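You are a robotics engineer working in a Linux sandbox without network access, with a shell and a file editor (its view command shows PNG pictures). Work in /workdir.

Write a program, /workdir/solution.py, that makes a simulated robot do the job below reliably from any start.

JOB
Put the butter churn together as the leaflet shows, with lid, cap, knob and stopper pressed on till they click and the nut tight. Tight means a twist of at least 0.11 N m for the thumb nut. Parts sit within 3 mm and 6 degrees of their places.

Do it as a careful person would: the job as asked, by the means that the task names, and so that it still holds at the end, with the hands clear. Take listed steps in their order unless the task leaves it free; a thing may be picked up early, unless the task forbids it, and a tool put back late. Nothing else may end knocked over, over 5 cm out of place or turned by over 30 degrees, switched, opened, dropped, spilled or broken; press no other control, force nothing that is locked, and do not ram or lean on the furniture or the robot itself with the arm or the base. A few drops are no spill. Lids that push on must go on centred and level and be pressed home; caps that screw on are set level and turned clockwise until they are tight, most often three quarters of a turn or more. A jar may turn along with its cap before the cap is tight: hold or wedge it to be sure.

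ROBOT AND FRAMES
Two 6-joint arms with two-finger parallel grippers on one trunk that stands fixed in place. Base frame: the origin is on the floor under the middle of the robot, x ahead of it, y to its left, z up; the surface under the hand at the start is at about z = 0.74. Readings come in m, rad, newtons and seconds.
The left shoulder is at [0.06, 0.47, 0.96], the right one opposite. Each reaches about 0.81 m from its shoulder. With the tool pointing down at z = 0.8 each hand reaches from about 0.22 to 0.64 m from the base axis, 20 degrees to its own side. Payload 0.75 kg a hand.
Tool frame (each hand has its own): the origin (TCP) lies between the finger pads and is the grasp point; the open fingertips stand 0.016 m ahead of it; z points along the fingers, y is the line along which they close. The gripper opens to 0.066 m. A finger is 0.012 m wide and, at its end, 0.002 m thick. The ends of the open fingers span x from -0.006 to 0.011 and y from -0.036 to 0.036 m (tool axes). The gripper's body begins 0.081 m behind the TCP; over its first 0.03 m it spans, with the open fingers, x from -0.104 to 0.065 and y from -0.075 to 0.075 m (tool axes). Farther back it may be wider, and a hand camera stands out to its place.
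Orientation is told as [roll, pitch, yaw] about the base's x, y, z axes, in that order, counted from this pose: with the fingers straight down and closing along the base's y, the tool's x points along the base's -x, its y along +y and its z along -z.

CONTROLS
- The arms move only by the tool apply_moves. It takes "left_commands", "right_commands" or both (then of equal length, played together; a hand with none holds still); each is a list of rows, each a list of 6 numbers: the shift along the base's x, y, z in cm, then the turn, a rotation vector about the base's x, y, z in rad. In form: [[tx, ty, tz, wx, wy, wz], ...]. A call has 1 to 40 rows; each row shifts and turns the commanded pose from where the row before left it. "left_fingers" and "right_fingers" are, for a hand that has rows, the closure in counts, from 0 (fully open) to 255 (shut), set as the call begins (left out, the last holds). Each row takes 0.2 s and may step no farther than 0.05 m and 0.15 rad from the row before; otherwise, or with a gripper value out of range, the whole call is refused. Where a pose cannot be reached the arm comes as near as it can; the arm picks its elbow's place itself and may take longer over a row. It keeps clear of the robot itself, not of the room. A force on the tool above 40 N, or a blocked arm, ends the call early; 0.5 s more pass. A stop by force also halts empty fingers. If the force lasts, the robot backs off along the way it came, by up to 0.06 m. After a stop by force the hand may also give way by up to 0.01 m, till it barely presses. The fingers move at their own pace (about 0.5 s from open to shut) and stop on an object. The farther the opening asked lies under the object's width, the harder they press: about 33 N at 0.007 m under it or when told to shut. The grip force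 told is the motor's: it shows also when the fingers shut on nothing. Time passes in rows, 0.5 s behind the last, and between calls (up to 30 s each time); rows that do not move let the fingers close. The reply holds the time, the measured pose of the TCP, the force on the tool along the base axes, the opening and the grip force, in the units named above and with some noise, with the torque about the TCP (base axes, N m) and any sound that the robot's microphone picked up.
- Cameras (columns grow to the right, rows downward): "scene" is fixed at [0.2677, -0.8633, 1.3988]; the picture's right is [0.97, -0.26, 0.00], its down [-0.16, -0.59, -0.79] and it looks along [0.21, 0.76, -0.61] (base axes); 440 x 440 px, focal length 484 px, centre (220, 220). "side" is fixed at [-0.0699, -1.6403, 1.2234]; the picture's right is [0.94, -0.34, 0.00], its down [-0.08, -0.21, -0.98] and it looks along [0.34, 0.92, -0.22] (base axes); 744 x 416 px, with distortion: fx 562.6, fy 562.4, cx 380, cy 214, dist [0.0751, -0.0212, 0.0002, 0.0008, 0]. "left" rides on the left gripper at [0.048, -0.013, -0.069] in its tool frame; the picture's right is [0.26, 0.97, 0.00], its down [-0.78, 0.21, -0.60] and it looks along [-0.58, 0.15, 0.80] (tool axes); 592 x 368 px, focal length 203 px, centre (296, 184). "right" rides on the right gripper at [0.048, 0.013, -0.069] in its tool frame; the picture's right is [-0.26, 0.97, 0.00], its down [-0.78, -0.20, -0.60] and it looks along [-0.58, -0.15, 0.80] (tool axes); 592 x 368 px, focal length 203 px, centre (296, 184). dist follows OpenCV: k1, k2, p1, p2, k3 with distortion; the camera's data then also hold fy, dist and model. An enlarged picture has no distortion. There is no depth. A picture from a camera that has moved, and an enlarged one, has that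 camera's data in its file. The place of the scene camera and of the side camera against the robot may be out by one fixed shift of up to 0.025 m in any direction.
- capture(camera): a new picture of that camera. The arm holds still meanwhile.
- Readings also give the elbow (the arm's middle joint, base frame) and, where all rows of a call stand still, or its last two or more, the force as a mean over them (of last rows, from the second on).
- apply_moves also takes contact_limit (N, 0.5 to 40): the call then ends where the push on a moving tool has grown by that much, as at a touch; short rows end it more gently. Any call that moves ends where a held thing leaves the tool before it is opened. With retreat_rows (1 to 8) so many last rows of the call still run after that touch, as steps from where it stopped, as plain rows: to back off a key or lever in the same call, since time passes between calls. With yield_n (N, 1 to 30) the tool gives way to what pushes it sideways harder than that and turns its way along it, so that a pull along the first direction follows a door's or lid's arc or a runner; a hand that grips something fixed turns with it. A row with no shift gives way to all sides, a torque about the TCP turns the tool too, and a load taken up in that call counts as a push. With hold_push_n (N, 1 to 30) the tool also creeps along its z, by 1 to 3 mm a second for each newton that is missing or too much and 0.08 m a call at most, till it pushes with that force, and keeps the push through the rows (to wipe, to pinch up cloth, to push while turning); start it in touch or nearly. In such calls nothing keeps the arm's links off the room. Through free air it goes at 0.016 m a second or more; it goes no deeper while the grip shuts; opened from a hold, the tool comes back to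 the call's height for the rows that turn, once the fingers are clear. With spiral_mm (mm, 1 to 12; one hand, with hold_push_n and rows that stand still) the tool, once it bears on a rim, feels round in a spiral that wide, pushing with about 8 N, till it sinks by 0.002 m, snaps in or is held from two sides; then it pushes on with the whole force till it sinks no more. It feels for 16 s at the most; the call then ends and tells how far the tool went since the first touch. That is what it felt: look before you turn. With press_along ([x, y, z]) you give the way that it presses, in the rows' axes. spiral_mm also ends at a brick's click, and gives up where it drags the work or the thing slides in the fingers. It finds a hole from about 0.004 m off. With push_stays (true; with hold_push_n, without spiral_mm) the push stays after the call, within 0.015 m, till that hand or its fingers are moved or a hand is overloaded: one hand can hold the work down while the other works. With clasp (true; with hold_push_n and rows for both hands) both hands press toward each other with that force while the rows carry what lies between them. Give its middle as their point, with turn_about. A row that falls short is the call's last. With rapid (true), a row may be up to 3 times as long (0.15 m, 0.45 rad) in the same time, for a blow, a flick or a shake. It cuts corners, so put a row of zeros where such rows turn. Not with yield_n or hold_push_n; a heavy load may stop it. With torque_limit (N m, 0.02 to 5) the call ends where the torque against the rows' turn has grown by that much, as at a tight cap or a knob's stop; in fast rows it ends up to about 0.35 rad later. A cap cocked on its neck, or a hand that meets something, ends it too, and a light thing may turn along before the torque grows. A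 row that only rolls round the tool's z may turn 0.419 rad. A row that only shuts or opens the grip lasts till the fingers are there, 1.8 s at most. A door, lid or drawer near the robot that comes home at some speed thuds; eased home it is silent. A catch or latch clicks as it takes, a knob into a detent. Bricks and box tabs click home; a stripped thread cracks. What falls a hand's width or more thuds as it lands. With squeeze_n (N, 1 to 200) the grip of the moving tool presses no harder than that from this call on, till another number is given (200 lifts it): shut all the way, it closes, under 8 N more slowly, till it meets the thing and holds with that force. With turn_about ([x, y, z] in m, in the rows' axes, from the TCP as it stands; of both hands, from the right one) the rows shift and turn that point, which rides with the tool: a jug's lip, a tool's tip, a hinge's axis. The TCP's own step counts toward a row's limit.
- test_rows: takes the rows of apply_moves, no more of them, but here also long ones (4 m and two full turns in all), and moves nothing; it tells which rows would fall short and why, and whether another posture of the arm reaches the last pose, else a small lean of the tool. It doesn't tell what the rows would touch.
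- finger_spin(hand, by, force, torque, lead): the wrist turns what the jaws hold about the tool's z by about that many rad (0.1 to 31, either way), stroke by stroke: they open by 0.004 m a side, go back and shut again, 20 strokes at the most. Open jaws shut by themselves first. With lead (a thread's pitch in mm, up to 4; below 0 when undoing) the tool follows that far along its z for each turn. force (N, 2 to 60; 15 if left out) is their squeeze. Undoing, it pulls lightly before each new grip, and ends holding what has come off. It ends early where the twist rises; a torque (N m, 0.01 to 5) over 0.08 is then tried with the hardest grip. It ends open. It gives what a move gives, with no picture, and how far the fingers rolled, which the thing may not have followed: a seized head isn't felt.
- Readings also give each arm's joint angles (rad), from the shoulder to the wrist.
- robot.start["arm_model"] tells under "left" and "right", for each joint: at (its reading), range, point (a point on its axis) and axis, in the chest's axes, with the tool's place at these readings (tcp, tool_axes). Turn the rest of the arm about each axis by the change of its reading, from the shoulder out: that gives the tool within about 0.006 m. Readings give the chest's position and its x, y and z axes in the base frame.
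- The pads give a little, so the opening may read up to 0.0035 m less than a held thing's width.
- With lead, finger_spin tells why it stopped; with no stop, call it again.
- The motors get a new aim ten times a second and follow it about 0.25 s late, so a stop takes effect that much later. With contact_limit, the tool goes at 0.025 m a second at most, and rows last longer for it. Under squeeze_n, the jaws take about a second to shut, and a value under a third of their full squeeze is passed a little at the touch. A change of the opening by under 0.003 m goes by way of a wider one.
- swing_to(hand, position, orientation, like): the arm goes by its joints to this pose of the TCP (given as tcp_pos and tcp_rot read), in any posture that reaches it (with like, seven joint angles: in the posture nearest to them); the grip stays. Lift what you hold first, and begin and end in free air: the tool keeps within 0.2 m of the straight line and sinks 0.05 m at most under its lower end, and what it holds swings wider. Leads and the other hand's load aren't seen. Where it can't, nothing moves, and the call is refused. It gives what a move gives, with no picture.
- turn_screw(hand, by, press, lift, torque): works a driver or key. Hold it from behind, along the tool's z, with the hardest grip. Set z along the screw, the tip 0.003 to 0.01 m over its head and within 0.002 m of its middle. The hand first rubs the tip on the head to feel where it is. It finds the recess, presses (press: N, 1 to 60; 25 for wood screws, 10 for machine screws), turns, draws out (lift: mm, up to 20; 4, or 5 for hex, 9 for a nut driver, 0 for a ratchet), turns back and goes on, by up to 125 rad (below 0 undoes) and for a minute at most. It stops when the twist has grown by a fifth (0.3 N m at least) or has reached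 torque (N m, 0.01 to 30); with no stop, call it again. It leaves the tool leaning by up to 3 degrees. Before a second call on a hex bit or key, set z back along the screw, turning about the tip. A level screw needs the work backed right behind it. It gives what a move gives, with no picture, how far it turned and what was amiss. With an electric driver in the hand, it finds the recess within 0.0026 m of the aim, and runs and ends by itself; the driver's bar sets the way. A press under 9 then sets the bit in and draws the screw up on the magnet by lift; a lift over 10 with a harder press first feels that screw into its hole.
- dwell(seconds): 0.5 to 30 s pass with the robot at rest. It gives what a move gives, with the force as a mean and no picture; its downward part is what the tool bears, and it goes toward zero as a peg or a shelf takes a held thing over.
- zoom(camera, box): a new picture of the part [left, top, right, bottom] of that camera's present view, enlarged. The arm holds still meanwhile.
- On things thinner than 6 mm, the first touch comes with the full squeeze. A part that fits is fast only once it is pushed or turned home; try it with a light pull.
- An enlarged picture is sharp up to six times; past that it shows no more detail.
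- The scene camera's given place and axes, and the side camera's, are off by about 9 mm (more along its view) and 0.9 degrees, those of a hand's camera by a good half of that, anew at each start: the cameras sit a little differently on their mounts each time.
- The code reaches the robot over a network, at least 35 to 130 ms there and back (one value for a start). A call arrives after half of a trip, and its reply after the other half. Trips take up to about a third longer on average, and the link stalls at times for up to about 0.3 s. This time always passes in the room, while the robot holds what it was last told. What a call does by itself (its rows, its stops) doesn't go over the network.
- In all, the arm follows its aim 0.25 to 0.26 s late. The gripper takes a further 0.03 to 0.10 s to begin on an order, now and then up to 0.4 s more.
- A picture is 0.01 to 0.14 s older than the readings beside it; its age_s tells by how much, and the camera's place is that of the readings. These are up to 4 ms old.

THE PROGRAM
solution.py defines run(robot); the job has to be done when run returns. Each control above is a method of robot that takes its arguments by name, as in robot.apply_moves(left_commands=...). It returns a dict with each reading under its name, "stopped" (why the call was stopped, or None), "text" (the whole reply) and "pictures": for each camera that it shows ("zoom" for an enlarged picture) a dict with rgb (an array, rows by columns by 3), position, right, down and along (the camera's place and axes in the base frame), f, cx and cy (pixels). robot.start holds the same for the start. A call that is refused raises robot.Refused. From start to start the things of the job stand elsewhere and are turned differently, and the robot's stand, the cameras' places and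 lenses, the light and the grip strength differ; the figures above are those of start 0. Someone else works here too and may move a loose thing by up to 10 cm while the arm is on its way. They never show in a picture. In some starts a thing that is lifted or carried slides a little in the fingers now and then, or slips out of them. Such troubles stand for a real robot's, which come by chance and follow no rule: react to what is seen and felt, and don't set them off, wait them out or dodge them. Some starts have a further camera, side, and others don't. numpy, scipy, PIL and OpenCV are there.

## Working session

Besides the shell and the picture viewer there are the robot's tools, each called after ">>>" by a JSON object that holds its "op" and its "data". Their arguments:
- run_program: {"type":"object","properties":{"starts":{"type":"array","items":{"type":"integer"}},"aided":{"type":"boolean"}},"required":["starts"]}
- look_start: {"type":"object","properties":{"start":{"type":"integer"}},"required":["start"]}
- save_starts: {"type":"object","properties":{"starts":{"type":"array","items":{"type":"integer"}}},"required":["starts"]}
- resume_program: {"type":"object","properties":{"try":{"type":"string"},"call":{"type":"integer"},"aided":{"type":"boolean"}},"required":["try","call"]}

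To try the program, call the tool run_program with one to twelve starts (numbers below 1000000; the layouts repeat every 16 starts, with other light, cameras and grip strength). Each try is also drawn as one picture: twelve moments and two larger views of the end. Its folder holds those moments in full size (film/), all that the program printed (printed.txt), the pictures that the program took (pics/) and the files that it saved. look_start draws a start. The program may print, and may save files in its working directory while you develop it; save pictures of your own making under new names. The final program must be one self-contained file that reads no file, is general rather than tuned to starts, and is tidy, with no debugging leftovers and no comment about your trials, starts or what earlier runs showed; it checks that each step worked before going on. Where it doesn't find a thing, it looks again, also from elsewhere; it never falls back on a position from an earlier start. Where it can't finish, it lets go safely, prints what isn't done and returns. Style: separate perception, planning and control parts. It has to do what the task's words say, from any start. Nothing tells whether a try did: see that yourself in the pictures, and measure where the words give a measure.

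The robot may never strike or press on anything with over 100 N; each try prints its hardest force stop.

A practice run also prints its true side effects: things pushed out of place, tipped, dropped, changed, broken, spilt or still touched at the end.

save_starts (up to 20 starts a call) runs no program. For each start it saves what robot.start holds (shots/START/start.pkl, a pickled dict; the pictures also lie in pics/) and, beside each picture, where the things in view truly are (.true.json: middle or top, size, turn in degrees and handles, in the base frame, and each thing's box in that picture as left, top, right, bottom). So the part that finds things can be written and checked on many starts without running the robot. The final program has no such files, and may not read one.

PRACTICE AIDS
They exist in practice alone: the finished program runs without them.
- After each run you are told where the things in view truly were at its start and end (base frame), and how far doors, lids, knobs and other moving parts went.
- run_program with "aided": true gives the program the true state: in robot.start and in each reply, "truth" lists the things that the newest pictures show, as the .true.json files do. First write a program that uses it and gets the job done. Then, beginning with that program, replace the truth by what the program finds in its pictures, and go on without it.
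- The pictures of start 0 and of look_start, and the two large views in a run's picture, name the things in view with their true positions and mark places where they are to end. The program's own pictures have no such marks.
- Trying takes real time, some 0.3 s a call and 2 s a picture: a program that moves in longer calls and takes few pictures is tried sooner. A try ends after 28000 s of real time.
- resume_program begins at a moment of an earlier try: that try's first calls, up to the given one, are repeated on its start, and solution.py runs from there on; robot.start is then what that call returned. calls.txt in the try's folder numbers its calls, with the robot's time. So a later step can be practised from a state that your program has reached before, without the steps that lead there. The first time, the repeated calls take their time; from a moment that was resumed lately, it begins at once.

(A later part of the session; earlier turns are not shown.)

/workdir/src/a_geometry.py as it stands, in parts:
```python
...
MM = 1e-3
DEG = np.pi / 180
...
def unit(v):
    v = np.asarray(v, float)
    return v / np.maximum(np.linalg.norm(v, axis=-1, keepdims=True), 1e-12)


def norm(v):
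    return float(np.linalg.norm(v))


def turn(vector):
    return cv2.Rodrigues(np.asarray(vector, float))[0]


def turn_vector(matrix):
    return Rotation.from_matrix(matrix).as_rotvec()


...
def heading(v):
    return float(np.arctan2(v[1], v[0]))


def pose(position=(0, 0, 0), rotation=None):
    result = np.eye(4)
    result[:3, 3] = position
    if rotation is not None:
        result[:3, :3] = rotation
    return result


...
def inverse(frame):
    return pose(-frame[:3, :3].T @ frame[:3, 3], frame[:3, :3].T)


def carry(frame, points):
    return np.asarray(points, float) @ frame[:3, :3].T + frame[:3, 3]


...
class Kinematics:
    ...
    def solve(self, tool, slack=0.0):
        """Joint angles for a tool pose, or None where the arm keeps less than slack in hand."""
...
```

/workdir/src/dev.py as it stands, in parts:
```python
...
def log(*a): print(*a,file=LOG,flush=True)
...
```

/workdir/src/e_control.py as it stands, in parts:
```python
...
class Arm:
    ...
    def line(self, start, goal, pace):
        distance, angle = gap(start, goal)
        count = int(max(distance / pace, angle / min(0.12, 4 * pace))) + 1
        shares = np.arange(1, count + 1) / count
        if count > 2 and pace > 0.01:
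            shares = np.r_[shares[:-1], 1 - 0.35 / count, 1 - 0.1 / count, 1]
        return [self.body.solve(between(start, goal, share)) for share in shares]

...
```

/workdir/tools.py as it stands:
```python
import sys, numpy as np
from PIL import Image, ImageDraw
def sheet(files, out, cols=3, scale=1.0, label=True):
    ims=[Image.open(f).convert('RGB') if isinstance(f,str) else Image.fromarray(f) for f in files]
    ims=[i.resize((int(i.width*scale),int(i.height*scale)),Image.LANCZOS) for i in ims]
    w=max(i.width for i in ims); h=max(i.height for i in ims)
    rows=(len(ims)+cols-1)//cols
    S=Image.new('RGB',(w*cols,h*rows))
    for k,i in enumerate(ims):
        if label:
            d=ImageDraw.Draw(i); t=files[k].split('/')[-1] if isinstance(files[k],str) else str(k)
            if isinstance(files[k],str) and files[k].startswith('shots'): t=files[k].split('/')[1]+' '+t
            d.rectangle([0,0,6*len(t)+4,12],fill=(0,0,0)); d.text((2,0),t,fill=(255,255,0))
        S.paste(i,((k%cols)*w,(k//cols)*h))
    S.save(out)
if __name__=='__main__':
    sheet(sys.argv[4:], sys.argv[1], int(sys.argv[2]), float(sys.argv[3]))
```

View /workdir/tmp/a.png

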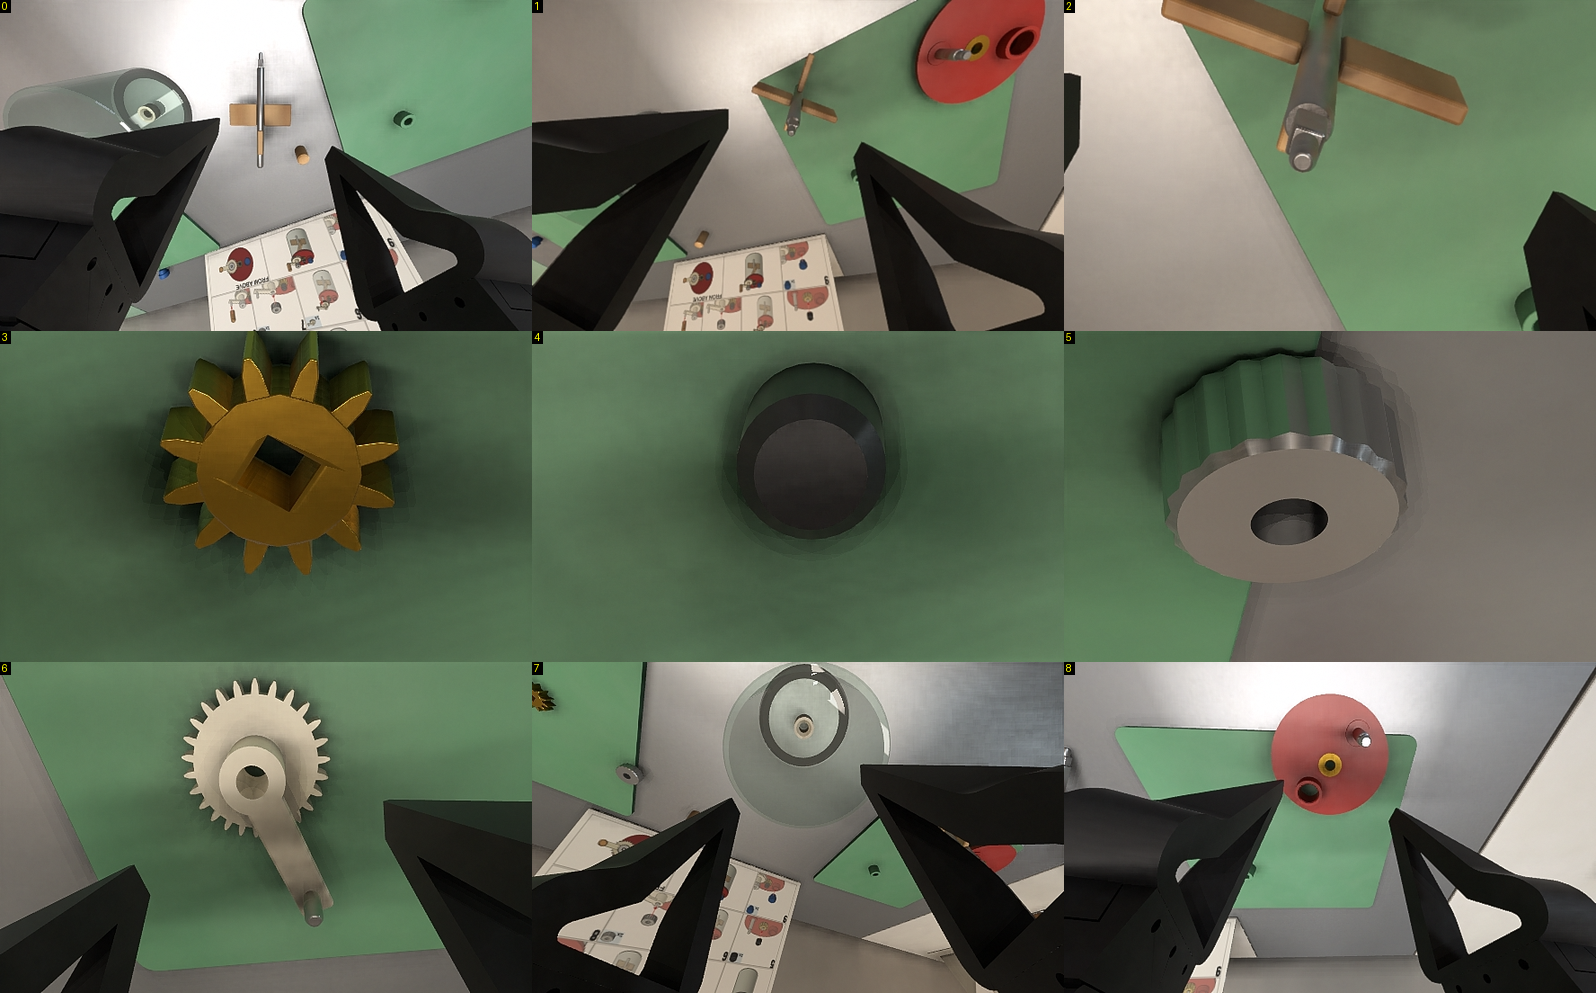

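```bash
cd /workdir; cat > src/b_shapes.py <<'EOF'
# =============================================================================
# Models of the things
# =============================================================================

class Shape:
    """Creases, round walls and solid cores of a rigid thing. Built in mm, kept in metres.

    A crease sample is a row of: point, tangent, the normals of its two faces,
    whether it is convex, and how far it lies inside its own core.
    A spot is a row of: point, normal and the number of its material.
    """

    def __init__(self):
        self.creases = np.zeros((0, 14))
        self.spots = np.zeros((0, 7))
        self.walls, self.cylinders, self.blocks = [], [], []

    def crease(self, points, tangents, first, second, convex=True, inset=0.0):
        columns = np.broadcast_arrays(np.asarray(points, float) * MM, tangents, first, second)
        flags = np.tile([convex, inset * MM], (len(columns[0]), 1))
        self.creases = np.vstack([self.creases, np.hstack([*columns, flags])])

    def spot(self, points, normals, material):
        points, normals = np.broadcast_arrays(np.asarray(points, float) * MM, normals)
        number = np.full((len(points), 1), MATERIALS.index(material))
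        self.spots = np.vstack([self.spots, np.hstack([points, normals, number])])

    def lathe(self, profile, material=None, at=(0, 0), faint=(), solid=True):
        """A turned form. The (radius, height) profile runs out, up and in again round the material."""
        profile, centre = np.array(profile, float), np.r_[at, 0.0]
        steps = np.diff(profile, axis=0)
        normals = unit(steps[:, ::-1] * [1, -1])
        for k, (radius, height) in enumerate(profile):
            a, b = max(k - 1, 0), min(k, len(steps) - 1)
            if radius == 0 or k in faint:
                continue
            ring = circle(round(8 * np.sqrt(round(radius))) * 2)
            convex = steps[a, 0] * steps[b, 1] - steps[a, 1] * steps[b, 0] >= 0
            sunk = normals[a, 0] < -0.1 and normals[b, 1] < 0.99
            self.crease(centre + ring * radius + Z * height, np.cross(Z, ring),
                        ring * normals[a, 0] + Z * normals[a, 1], ring * normals[b, 0] + Z * normals[b, 1],
                        convex, 4.0 * sunk)
        for (r0, z0), (r1, z1), normal in zip(profile, profile[1:], normals):
            if z1 > z0:
                self.walls.append(np.array([*at, r0, z0, r1, z1]) * MM)
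                if solid:
                    self.cylinders.append(np.array([*at, min(r0, r1) - 0.25, z0, z1]) * MM)
            length = np.hypot(r1 - r0, z1 - z0)
            if material and length > 2.5 and z1 >= z0:
                for share in (0.5,) if length < 9 else (0.25, 0.75):
                    ring = circle(10)
                    self.spot(centre + ring * (r0 + share * (r1 - r0)) + Z * (z0 + share * (z1 - z0)),
                              ring * normal[0] + Z * normal[1], material)
        return self

    def prism(self, outline, low, high, material=None, hidden=(), step=2.0, hole=False):
        """A convex outline (anticlockwise) drawn up from low to high; hidden sides join other material."""
        corners = np.c_[np.array(outline, float), np.zeros(len(outline))]
        sides = np.roll(corners, -1, axis=0) - corners
        normals = np.cross(unit(sides), Z)
        for k, (corner, side, normal) in enumerate(zip(corners, sides, normals)):
            if k in hidden:
                continue
            along = corner + spread(norm(side), step)[:, None] * side
            self.crease(along + Z * high, unit(side), -normal if hole else normal, Z)
            if hole:
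                continue
            self.crease(along + Z * low, unit(side), normal, -Z)
            if (k - 1) % len(corners) not in hidden and normal @ normals[k - 1] < 0.8:
                heights = low + spread(high - low, 1.5 * step) * (high - low)
                self.crease(corner + heights[:, None] * Z, Z, normal, normals[k - 1])
            if material and norm(side) > 8:
                grid = [corner + u * side + Z * (low + v * (high - low)) for u in (0.2, 0.5, 0.8) for v in (0.3, 0.7)]
                self.spot(grid, normal, material)
        if not hole:
            if material:
                self.spot((corners + corners.mean(axis=0)) / 2 + Z * high, Z, material)
            offsets = np.r_[np.sum(normals * corners, axis=1), high, -low] - 0.12
            self.blocks.append(np.c_[np.vstack([normals, Z, -Z]), offsets * MM])
        return self

    def teeth(self, count, phase, flank, low, high):
        """Gear teeth; the flank is a list of (radius, half width) from root to tip."""
        outline = np.array([(r, -w) for r, w in flank] + [(r, w) for r, w in flank[::-1]])
        for k in range(count):
            rotation = turn(Z * (phase + 2 * np.pi * k / count))[:2, :2]
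            self.prism(outline @ rotation.T, low, high, hidden=(len(outline) - 1,), step=3.0)
        return self

    def joined(self, other, frame):
        """This shape with another one on it, which stands upright in the given frame."""
        whole = Shape()
        rotation, shift = frame[:3, :3], frame[:3, 3]
        creases, spots = other.creases.copy(), other.spots.copy()
        creases[:, :12] = (creases[:, :12].reshape(-1, 3) @ rotation.T).reshape(-1, 12)
        spots[:, :6] = (spots[:, :6].reshape(-1, 3) @ rotation.T).reshape(-1, 6)
        creases[:, :3] += shift
        spots[:, :3] += shift
        whole.creases, whole.spots = np.vstack([self.creases, creases]), np.vstack([self.spots, spots])

        def foot(row):
            return carry(frame, [row[0], row[1], 0])[:2]

        whole.walls = self.walls + [np.r_[foot(w), w[2:] + [0, shift[2], 0, shift[2]]] for w in other.walls]
        whole.cylinders = self.cylinders + [np.r_[foot(c), c[2], c[3:] + shift[2]] for c in other.cylinders]
        whole.blocks = self.blocks + [np.c_[b[:, :3] @ rotation.T, b[:, 3] + b[:, :3] @ rotation.T @ shift]
                                      for b in other.blocks]
        return whole

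    def hides(self, points, eye):
        """Which of the points the shape covers from the eye, both in its own frame."""
        rays = eye - points
        covered = np.zeros(len(points), bool)
        with np.errstate(divide="ignore", invalid="ignore"):
            for x, y, radius, low, high in self.cylinders:
                flat = points[:, :2] - (x, y)
                a, b = np.sum(rays[:, :2] ** 2, axis=1), np.sum(flat * rays[:, :2], axis=1)
                root = np.sqrt(b * b - a * (np.sum(flat ** 2, axis=1) - radius ** 2))
                ends = (np.array([[low + 0.1 * MM], [high - 0.1 * MM]]) - points[:, 2]) / rays[:, 2]
                enter = np.maximum(np.maximum((-b - root) / a, ends.min(axis=0)), 0)
                covered |= enter < np.minimum(np.minimum((root - b) / a, ends.max(axis=0)), 1)
            for planes in self.blocks:
                rate = planes[:, :3] @ rays.T
                share = (planes[:, 3:] - planes[:, :3] @ points.T) / rate
                covered |= (np.where(rate < 0, share, 0).max(axis=0) < np.where(rate >= 0, share, 1).min(axis=0))
        return covered

    def outline(self, eye):
        """Points and tangents of all edges that show from the eye."""
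        rows = self.creases
        rays = unit(eye - rows[:, :3])
        first, second = (np.sum(rays * rows[:, k:k + 3], axis=1) > 0.03 for k in (6, 9))
        keep = np.where(rows[:, 12] > 0, first | second, first & second)
        points, tangents, insets = [rows[keep, :3]], [rows[keep, 3:6]], [rays[keep] * rows[keep, 13:]]
        for x, y, r0, z0, r1, z1 in self.walls:
            flat = eye[:2] - (x, y)
            cosine = (r0 + (r1 - r0) / (z1 - z0) * (eye[2] - z0)) / max(norm(flat), 1e-6)
            if abs(cosine) > 0.97:
                continue
            for side in (-1, 1):
                out = turn(Z * (heading(flat) + side * np.arccos(cosine)))[:, 0]
                low, high = out * r0 + (x, y, z0), out * r1 + (x, y, z1)
                shares = spread(z1 - z0, max(1.3 * MM, (z1 - z0) / 25))
                points.append(low + shares[:, None] * (high - low))
                tangents.append(np.tile(unit(high - low), (len(shares), 1)))
                insets.append(np.zeros((len(shares), 3)))
        points, tangents, insets = map(np.vstack, (points, tangents, insets))
        seen = ~self.hides(points + insets, eye)
        return points[seen], tangents[seen]

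    def patches(self, eye):
        """Points and materials of the spots that show from the eye."""
        rows = self.spots[np.sum(unit(eye - self.spots[:, :3]) * self.spots[:, 3:6], axis=1) > 0.25]
        rows = rows[~self.hides(rows[:, :3], eye)]
        return rows[:, :3], rows[:, 6].astype(int)


def circle(count):
    angles = np.arange(count) * 2 * np.pi / count
    return np.c_[np.cos(angles), np.sin(angles), np.zeros(count)]


def spread(length, step):
    count = max(1, round(length / step))
    return (np.arange(count) + 0.5) / count


def box(x0, x1, half):
    return np.array([(x0, -half), (x1, -half), (x1, half), (x0, half)])


MATERIALS = ["red", "blue", "wood", "brass", "black", "ivory", "steel"]
EOF
cat > src/c_fit.py <<'EOF'
# =============================================================================
# Perception
# =============================================================================

class View:
    """A picture with the pose of its camera and the things that stand in its way."""

    def __init__(self, picture, camera=None, screens=()):
        self.rgb = picture["rgb"]
        self.f, self.centre = picture["f"], np.array([picture["cx"], picture["cy"]]) - 0.5
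        self.camera = camera_pose(picture) if camera is None else camera
        self.screens = list(screens)
        self.size = np.array(self.rgb.shape[1::-1])
        self.tones = np.log(self.rgb.astype(np.float32) + 20)
        self.blurs = {}

    @property
    def eye(self):
        return self.camera[:3, 3]

    def blurred(self, sigma):
        if sigma not in self.blurs:
            self.blurs[sigma] = cv2.GaussianBlur(self.tones, (0, 0), sigma)
        return self.blurs[sigma]

    def project(self, points):
        local = (np.asarray(points) - self.eye) @ self.camera[:3, :3]
        return self.centre + self.f * local[..., :2] / np.maximum(local[..., 2:], 1e-3)

    def ray(self, pixels):
        flat = (np.asarray(pixels, float) - self.centre) / self.f
        return unit(np.concatenate([flat, np.ones_like(flat[..., :1])], axis=-1) @ self.camera[:3, :3].T)

    def on_level(self, pixels, height):
        rays = self.ray(pixels)
        return self.eye + rays * (height - self.eye[2]) / np.minimum(rays[..., 2:], -1e-3)

    def scale(self, point):
        """Pixels per metre at a point."""
        return self.f / max((point - self.eye) @ self.camera[:3, 2], 0.02)

    def shows(self, points, margin=3):
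        pixels = self.project(points)
        free = np.all((pixels > margin) & (pixels < self.size - 1 - margin), axis=1)
        for shape, frame in self.screens:
            back = inverse(frame)
            free &= ~shape.hides(carry(back, points), carry(back, self.eye))
        return free

    def edges(self, shape, frame):
        """A shape's edge points in its own frame, their pixels and their normals in the picture."""
        points, tangents = shape.outline(carry(inverse(frame), self.eye))
        placed = carry(frame, points)
        pixels = self.project(placed)
        along = self.project(placed + tangents @ frame[:3, :3].T * 1e-4) - pixels
        keep = self.shows(placed) & (np.hypot(*along.T) > 0.15e-4 * self.scale(frame[:3, 3]))
        return points[keep], pixels[keep], unit(along[keep])[:, ::-1] * [1, -1]

    def steps(self, pixels, normals, pace, reach=9, most=4):
        """Offsets and strengths of the strongest colour steps across each edge point."""
        image = self.blurred(round(max(0.6, 0.55 * pace), 1))
        offsets = np.arange(-reach - 2, reach + 3) * pace
        across = pixels[:, None] + offsets[None, :, None] * normals[:, None]
        aside = (normals[:, ::-1] * [1, -1])[:, None] * max(pace, 1.2)
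        lines = [cv2.remap(image, (across + k * aside).astype(np.float32), None, cv2.INTER_LINEAR,
                           borderMode=cv2.BORDER_REPLICATE) for k in (-1, 0, 1)]
        mean = sum(lines) / 3
        slope = np.sqrt(np.mean((mean[:, 2:] - mean[:, :-2]) ** 2, axis=2))
        sideways = np.sqrt(np.mean((lines[2] - lines[0])[:, 2:-2] ** 2, axis=2)) * pace / max(pace, 1.2)
        left, middle, right = slope[:, :-2], slope[:, 1:-1], slope[:, 2:]
        peak = (middle > left) & (middle >= right) & (middle > 1.3 * sideways)
        faint = max(0.02, 2.5 * np.median(slope.min(axis=1) + np.quantile(slope, 0.3, axis=1)))
        strength = np.where(peak, middle ** 2 / (middle ** 2 + (1.5 * faint) ** 2), 0)
        place = offsets[2:-2] + pace * 0.5 * (left - right) / np.minimum(left - 2 * middle + right, -1e-6) * peak
        best = np.argsort(-middle * peak, axis=1)[:, :most]
        return np.take_along_axis(place, best, 1), np.take_along_axis(strength, best, 1)


def camera_pose(picture):
    axes = Rotation.from_matrix(np.array([picture["right"], picture["down"], picture["along"]]).T)
    return pose(picture["position"], axes.as_matrix())


class Fit:
    """A fitted pose, the share of the edges that were found, and the pose's uncertainty."""

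    def __init__(self, frame, score=0.0, count=0, spread_of_pose=None):
        self.frame, self.score, self.count, self.covariance = frame, score, count, spread_of_pose

    def doubt(self, point=(0, 0, 0)):
        """Standard deviation of a point of the thing, in its worst direction."""
        if self.covariance is None:
            return np.inf
        rates = np.hstack([np.eye(3), np.cross(np.eye(3), np.asarray(point, float)).T])
        return float(np.sqrt(np.linalg.eigvalsh(rates @ self.covariance @ rates.T)[-1]))


def fit_pose(shape, guess, views, search=2 * MM, freedom=(20 * MM, 0.3, 0.3), anchor=None):
    """Moves a shape from a guess until its edges lie on the pictures' edges.

    freedom says how far the place, the lean and the spin may differ from the anchor's.
    """
    frame, anchor = guess.copy(), guess if anchor is None else anchor
    stiffness = np.diag(1 / np.repeat(freedom, (3, 2, 1)) ** 2)
    finest = min(1 / view.scale(frame[:3, 3]) for view in views)
    widths = [search]
    while widths[-1] > 3.5 * finest:
        widths.append(widths[-1] * 0.55)
    for width in widths + [widths[-1]]:
        matches = []
        for view in views:
            points, pixels, normals = view.edges(shape, frame)
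            if len(points) >= 8:
                scale = view.scale(carry(frame, points.mean(axis=0)))
                pace = max(0.8, width * scale / 7)
                offsets, strengths = view.steps(pixels, normals, pace)
                matches.append((view, points, normals, np.sum(pixels * normals, axis=1)[:, None] + offsets,
                                strengths, max(0.7, width * scale / 4), scale))
        if not matches:
            return Fit(guess)
        for ease in (1.6, 1.2, 1.0, 0.8):
            normal = stiffness.copy()
            pull = stiffness @ np.r_[frame[:3, :3].T @ (anchor[:3, 3] - frame[:3, 3]),
                                     turn_vector(frame[:3, :3].T @ anchor[:3, :3])]
            for view, points, normals, found, strengths, sigma, _ in matches:
                misses, rates = edge_misses(view, frame, points, normals, found)
                likely = strengths * np.exp(-0.5 * (misses / (sigma * ease)) ** 2)
                weights = likely / (likely.sum(axis=1, keepdims=True) + 0.15) / (sigma * ease) ** 2
                normal += rates.T @ (rates * weights.sum(axis=1)[:, None])
                pull += rates.T @ np.sum(weights * misses, axis=1)
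            step = np.linalg.solve(normal, pull)
            frame = frame @ pose(step[:3], turn(step[3:]))
    hits = []
    for view, points, normals, found, strengths, _, scale in matches:
        misses, _ = edge_misses(view, frame, points, normals, found)
        hits.append(np.max(strengths * np.exp(-0.5 * (misses / max(0.9, 0.18 * MM * scale)) ** 2), axis=1))
    hits = np.concatenate(hits)
    return Fit(frame, float(hits.mean()), len(hits), np.linalg.inv(normal))


def edge_misses(view, frame, points, normals, found):
    """Pixels from each edge point to its candidates, and how they change with the pose."""
    seen = inverse(view.camera) @ frame
    local = carry(seen, points)
    flat = local[:, :2] / local[:, 2:]
    misses = found - np.sum((view.centre + view.f * flat) * normals, axis=1)[:, None]
    gradient = view.f / local[:, 2:] * np.c_[normals, -np.sum(normals * flat, axis=1)] @ seen[:3, :3]
    return misses, np.hstack([gradient, np.cross(points, gradient)])


EOF
cat > calib_shapes.py <<'EOF'
def mk(name,d):
    S=Shape()
    if name=='cap': return S.lathe([(0,0),(d['r'],0),(d['r'],d['h1']),(d['r2'],d['h']),(0,d['h'])],'black')
    if name=='knob': return S.lathe([(0,0),(d['r'],0),(d['r'],d['h1']),(d['r2'],d['h']),(0,d['h'])],'wood')
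    if name=='stopper': return S.lathe([(0,0),(d['r0'],0),(d['r1'],d['h0']),(d['r1'],d['h1']),(d['r'],d['h1']),(d['r'],d['h2']),(d['r2'],d['h']),(0,d['h'])],'blue',faint=(2,))
    if name=='nut': return S.lathe([(0,0),(d['r0'],0),(d['r'],d['h0']),(d['r'],d['h1']),(d['r2'],d['h']),(d['ri'],d['h']),(d['ri'],2)],'steel',faint=(6,))
    if name=='gear':
        S.lathe([(0,0),(d['r'],0),(d['r'],d['h']),(5.5,d['h'])],'brass',faint=(3,))
        S.teeth(12,15*DEG,[(d['r'],d['w0']),(12,d['w1']),(d['rt'],d['w2'])],d['z0'],d['h']-d['z0'])
        return S.prism(box(-d['s'],d['s'],d['s']),0,d['h'],hole=True)
    if name=='wheel':
        S.lathe([(0,0),(d['r'],0),(d['r'],d['h']),(d['rh'],d['h']),(d['rh'],d['hh']),(d['ri'],d['hh']),(d['ri'],9)],'ivory',faint=(6,))
        S.teeth(int(d['n']),d['ph']*DEG,[(d['r'],d['w0']),(d['rm'],d['w1']),(d['rt'],d['w2'])],d['z0'],d['h']-d['z0'])
        S.prism(box(9,d['L'],d['aw']),d['a0'],d['a1'],'ivory',hidden=(3,))
        return S.lathe([(d['rp'],d['a1']),(d['rp'],d['p1']),(d['rp2'],d['ph1']),(0,d['ph1'])],'steel',at=(d['px'],0))
    if name=='lid':
        S.lathe([(d['ru'],0),(d['ru'],d['h0']),(d['r'],d['h0']),(d['r'],d['h']),(12,d['h'])],'red',faint=(4,))
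        S.lathe([(d['rb'],d['hb']),(d['rbi'],d['hb']),(d['rbi'],5)],'brass',faint=(2,))
        S.lathe([(d['rf'],d['h']),(d['rf'],d['hf']),(d['rfi'],d['hf']),(d['rfi'],5)],'red',at=(d['fx'],0),faint=(3,))
        S.lathe([(d['rs'],d['h']),(d['rs'],d['hs']),(d['rp'],d['hs'])],'red',at=(d['px'],0),faint=(2,))
        return S.lathe([(d['rp'],d['hs']),(d['rp'],d['hp']),(d['rt'],d['hp']),(d['rt'],d['ht1']),(d['rt2'],d['ht']),(0,d['ht'])],'steel',at=(d['px'],0))
    if name=='jar':
        S.lathe([(d['r'],d['z0']),(d['r'],d['h']),(d['ri'],d['h'])],solid=False)
        S.lathe([(d['ro'],d['zr']),(d['rr'],d['zr'])],solid=False)
        return S.lathe([(d['rs'],d['zf']),(d['rs'],d['hs']),(d['rf'],d['hs']),(d['rh'],d['hf']),(d['rh'],8)],'ivory',faint=(4,))
    if name=='paddle':
        S.lathe([(0,0),(d['r0'],0),(d['r'],d['h0']),(d['r'],d['h1']),(2.5,d['h1'])],'steel',faint=(2,4))
        S.prism(box(-d['s'],d['s'],d['s']),d['h1'],d['h2'],step=1.5)
        S.lathe([(d['rp'],d['h2']),(d['rp'],d['h3']),(d['rp2'],d['h']),(0,d['h'])])
        for k in range(4):
            lo,hi=(d['b0'],d['b1']) if k%2==0 else (d['b2'],d['b3'])
            S.prism(box(d['bi'],d['bo'],d['bw'])@turn(Z*k*np.pi/2)[:2,:2].T,lo,hi,'wood',step=3.5)
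        return S
DIM=dict(
cap=dict(r=8,h1=11,r2=6,h=13),knob=dict(r=9.5,h1=30,r2=7,h=32),
stopper=dict(r0=7.8,r1=9.8,h0=3.5,h1=10,r=13,h2=20,r2=11,h=22),
nut=dict(r0=12,r=13.1,h0=1,h1=11,r2=12,h=12,ri=4.1),
gear=dict(r=9.5,h=9.5,w0=1.6,w1=1.1,rt=14,w2=.4,z0=.2,s=3.8),
wheel=dict(r=22.5,h=8,rh=11,hh=28,ri=5,n=25,ph=0,w0=1.7,rm=25.5,w1=1.2,rt=27.5,w2=.4,z0=.2,L=58,aw=7,a0=24,a1=28,rp=3.5,p1=44.5,rp2=2.3,ph1=46,px=52),
lid=dict(ru=50,h0=9,r=58,h=15,rb=11,hb=15.4,rbi=5,rf=13,hf=27,rfi=10,fx=-34,rs=11,hs=17,px=37,rp=4.7,hp=46,rt=3.8,ht1=56,rt2=2.5,ht=57.5),
jar=dict(r=55.5,z0=1,h=130,ri=52,ro=54,zr=1.5,rr=44,rs=11,zf=7,hs=23,rf=8.3,rh=4.6,hf=19),
paddle=dict(r0=3,r=4.5,h0=2,h1=131,s=3,h2=141,rp=2.3,h3=146.5,rp2=1.4,h=148,b0=24,b1=52,b2=60,b3=88,bi=5,bo=41,bw=2.5))
EOF
cat > dv.py <<'EOF'
import pickle,sys,glob,json,time
for f in ('src/a_geometry.py','src/b_shapes.py','src/c_fit.py','calib_shapes.py'): exec(open(f).read())
from tools import sheet
np.set_printoptions(suppress=True,precision=2,linewidth=200)
def draw(view,items,k=1,crop=None,gam=.8):
    im=(255*(view.rgb/255.)**gam).astype(np.uint8); im=cv2.resize(im,None,fx=k,fy=k,interpolation=cv2.INTER_CUBIC); allp=[]
    for (shape,frame),col in zip(items,[(255,0,255),(0,255,255),(255,255,0),(255,0,0)]):
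        _,px,n=view.edges(shape,frame); allp.append(px)
        for p,m in zip(px,n):
            t=np.array([m[1],-m[0]])*1.5; p=(p+.5)*k-.5
            cv2.line(im,tuple(((p-t)*16).round().astype(int)),tuple(((p+t)*16).round().astype(int)),col,1,cv2.LINE_AA,4)
    if crop and len(allp[0]):
        c=(allp[0].min(0)+allp[0].max(0))/2*k; M=np.float32([[1,0,int(crop/2-c[0])],[0,1,int(crop/2-c[1])]]); im=cv2.warpAffine(im,M,(crop,crop))
    return im
EOF
python3 - <<'EOF'
from meas import *
ims=[side(3,'side','paddle',(-50,50),(-15,165),5),side(0 if 0 else 13,'side','jar',(-70,70),(-30,150),5)]
sheet(ims,'tmp/a.png',2,label=False)
ims=[side(3,'side','lid',(-70,70),(-35,65),6),side(13,'side','wheel',(-70,70),(-25,75),6)]
sheet(ims,'tmp/b.png',2,label=False)
EOF
```

```text
paddle elev 32.3 dist 0.821 yaw 9.0
jar elev 30.4 dist 1.07 yaw -95.0
lid elev 40.6 dist 0.673 yaw -175.0
wheel elev 49.0 dist 0.707 yaw -33.0
```

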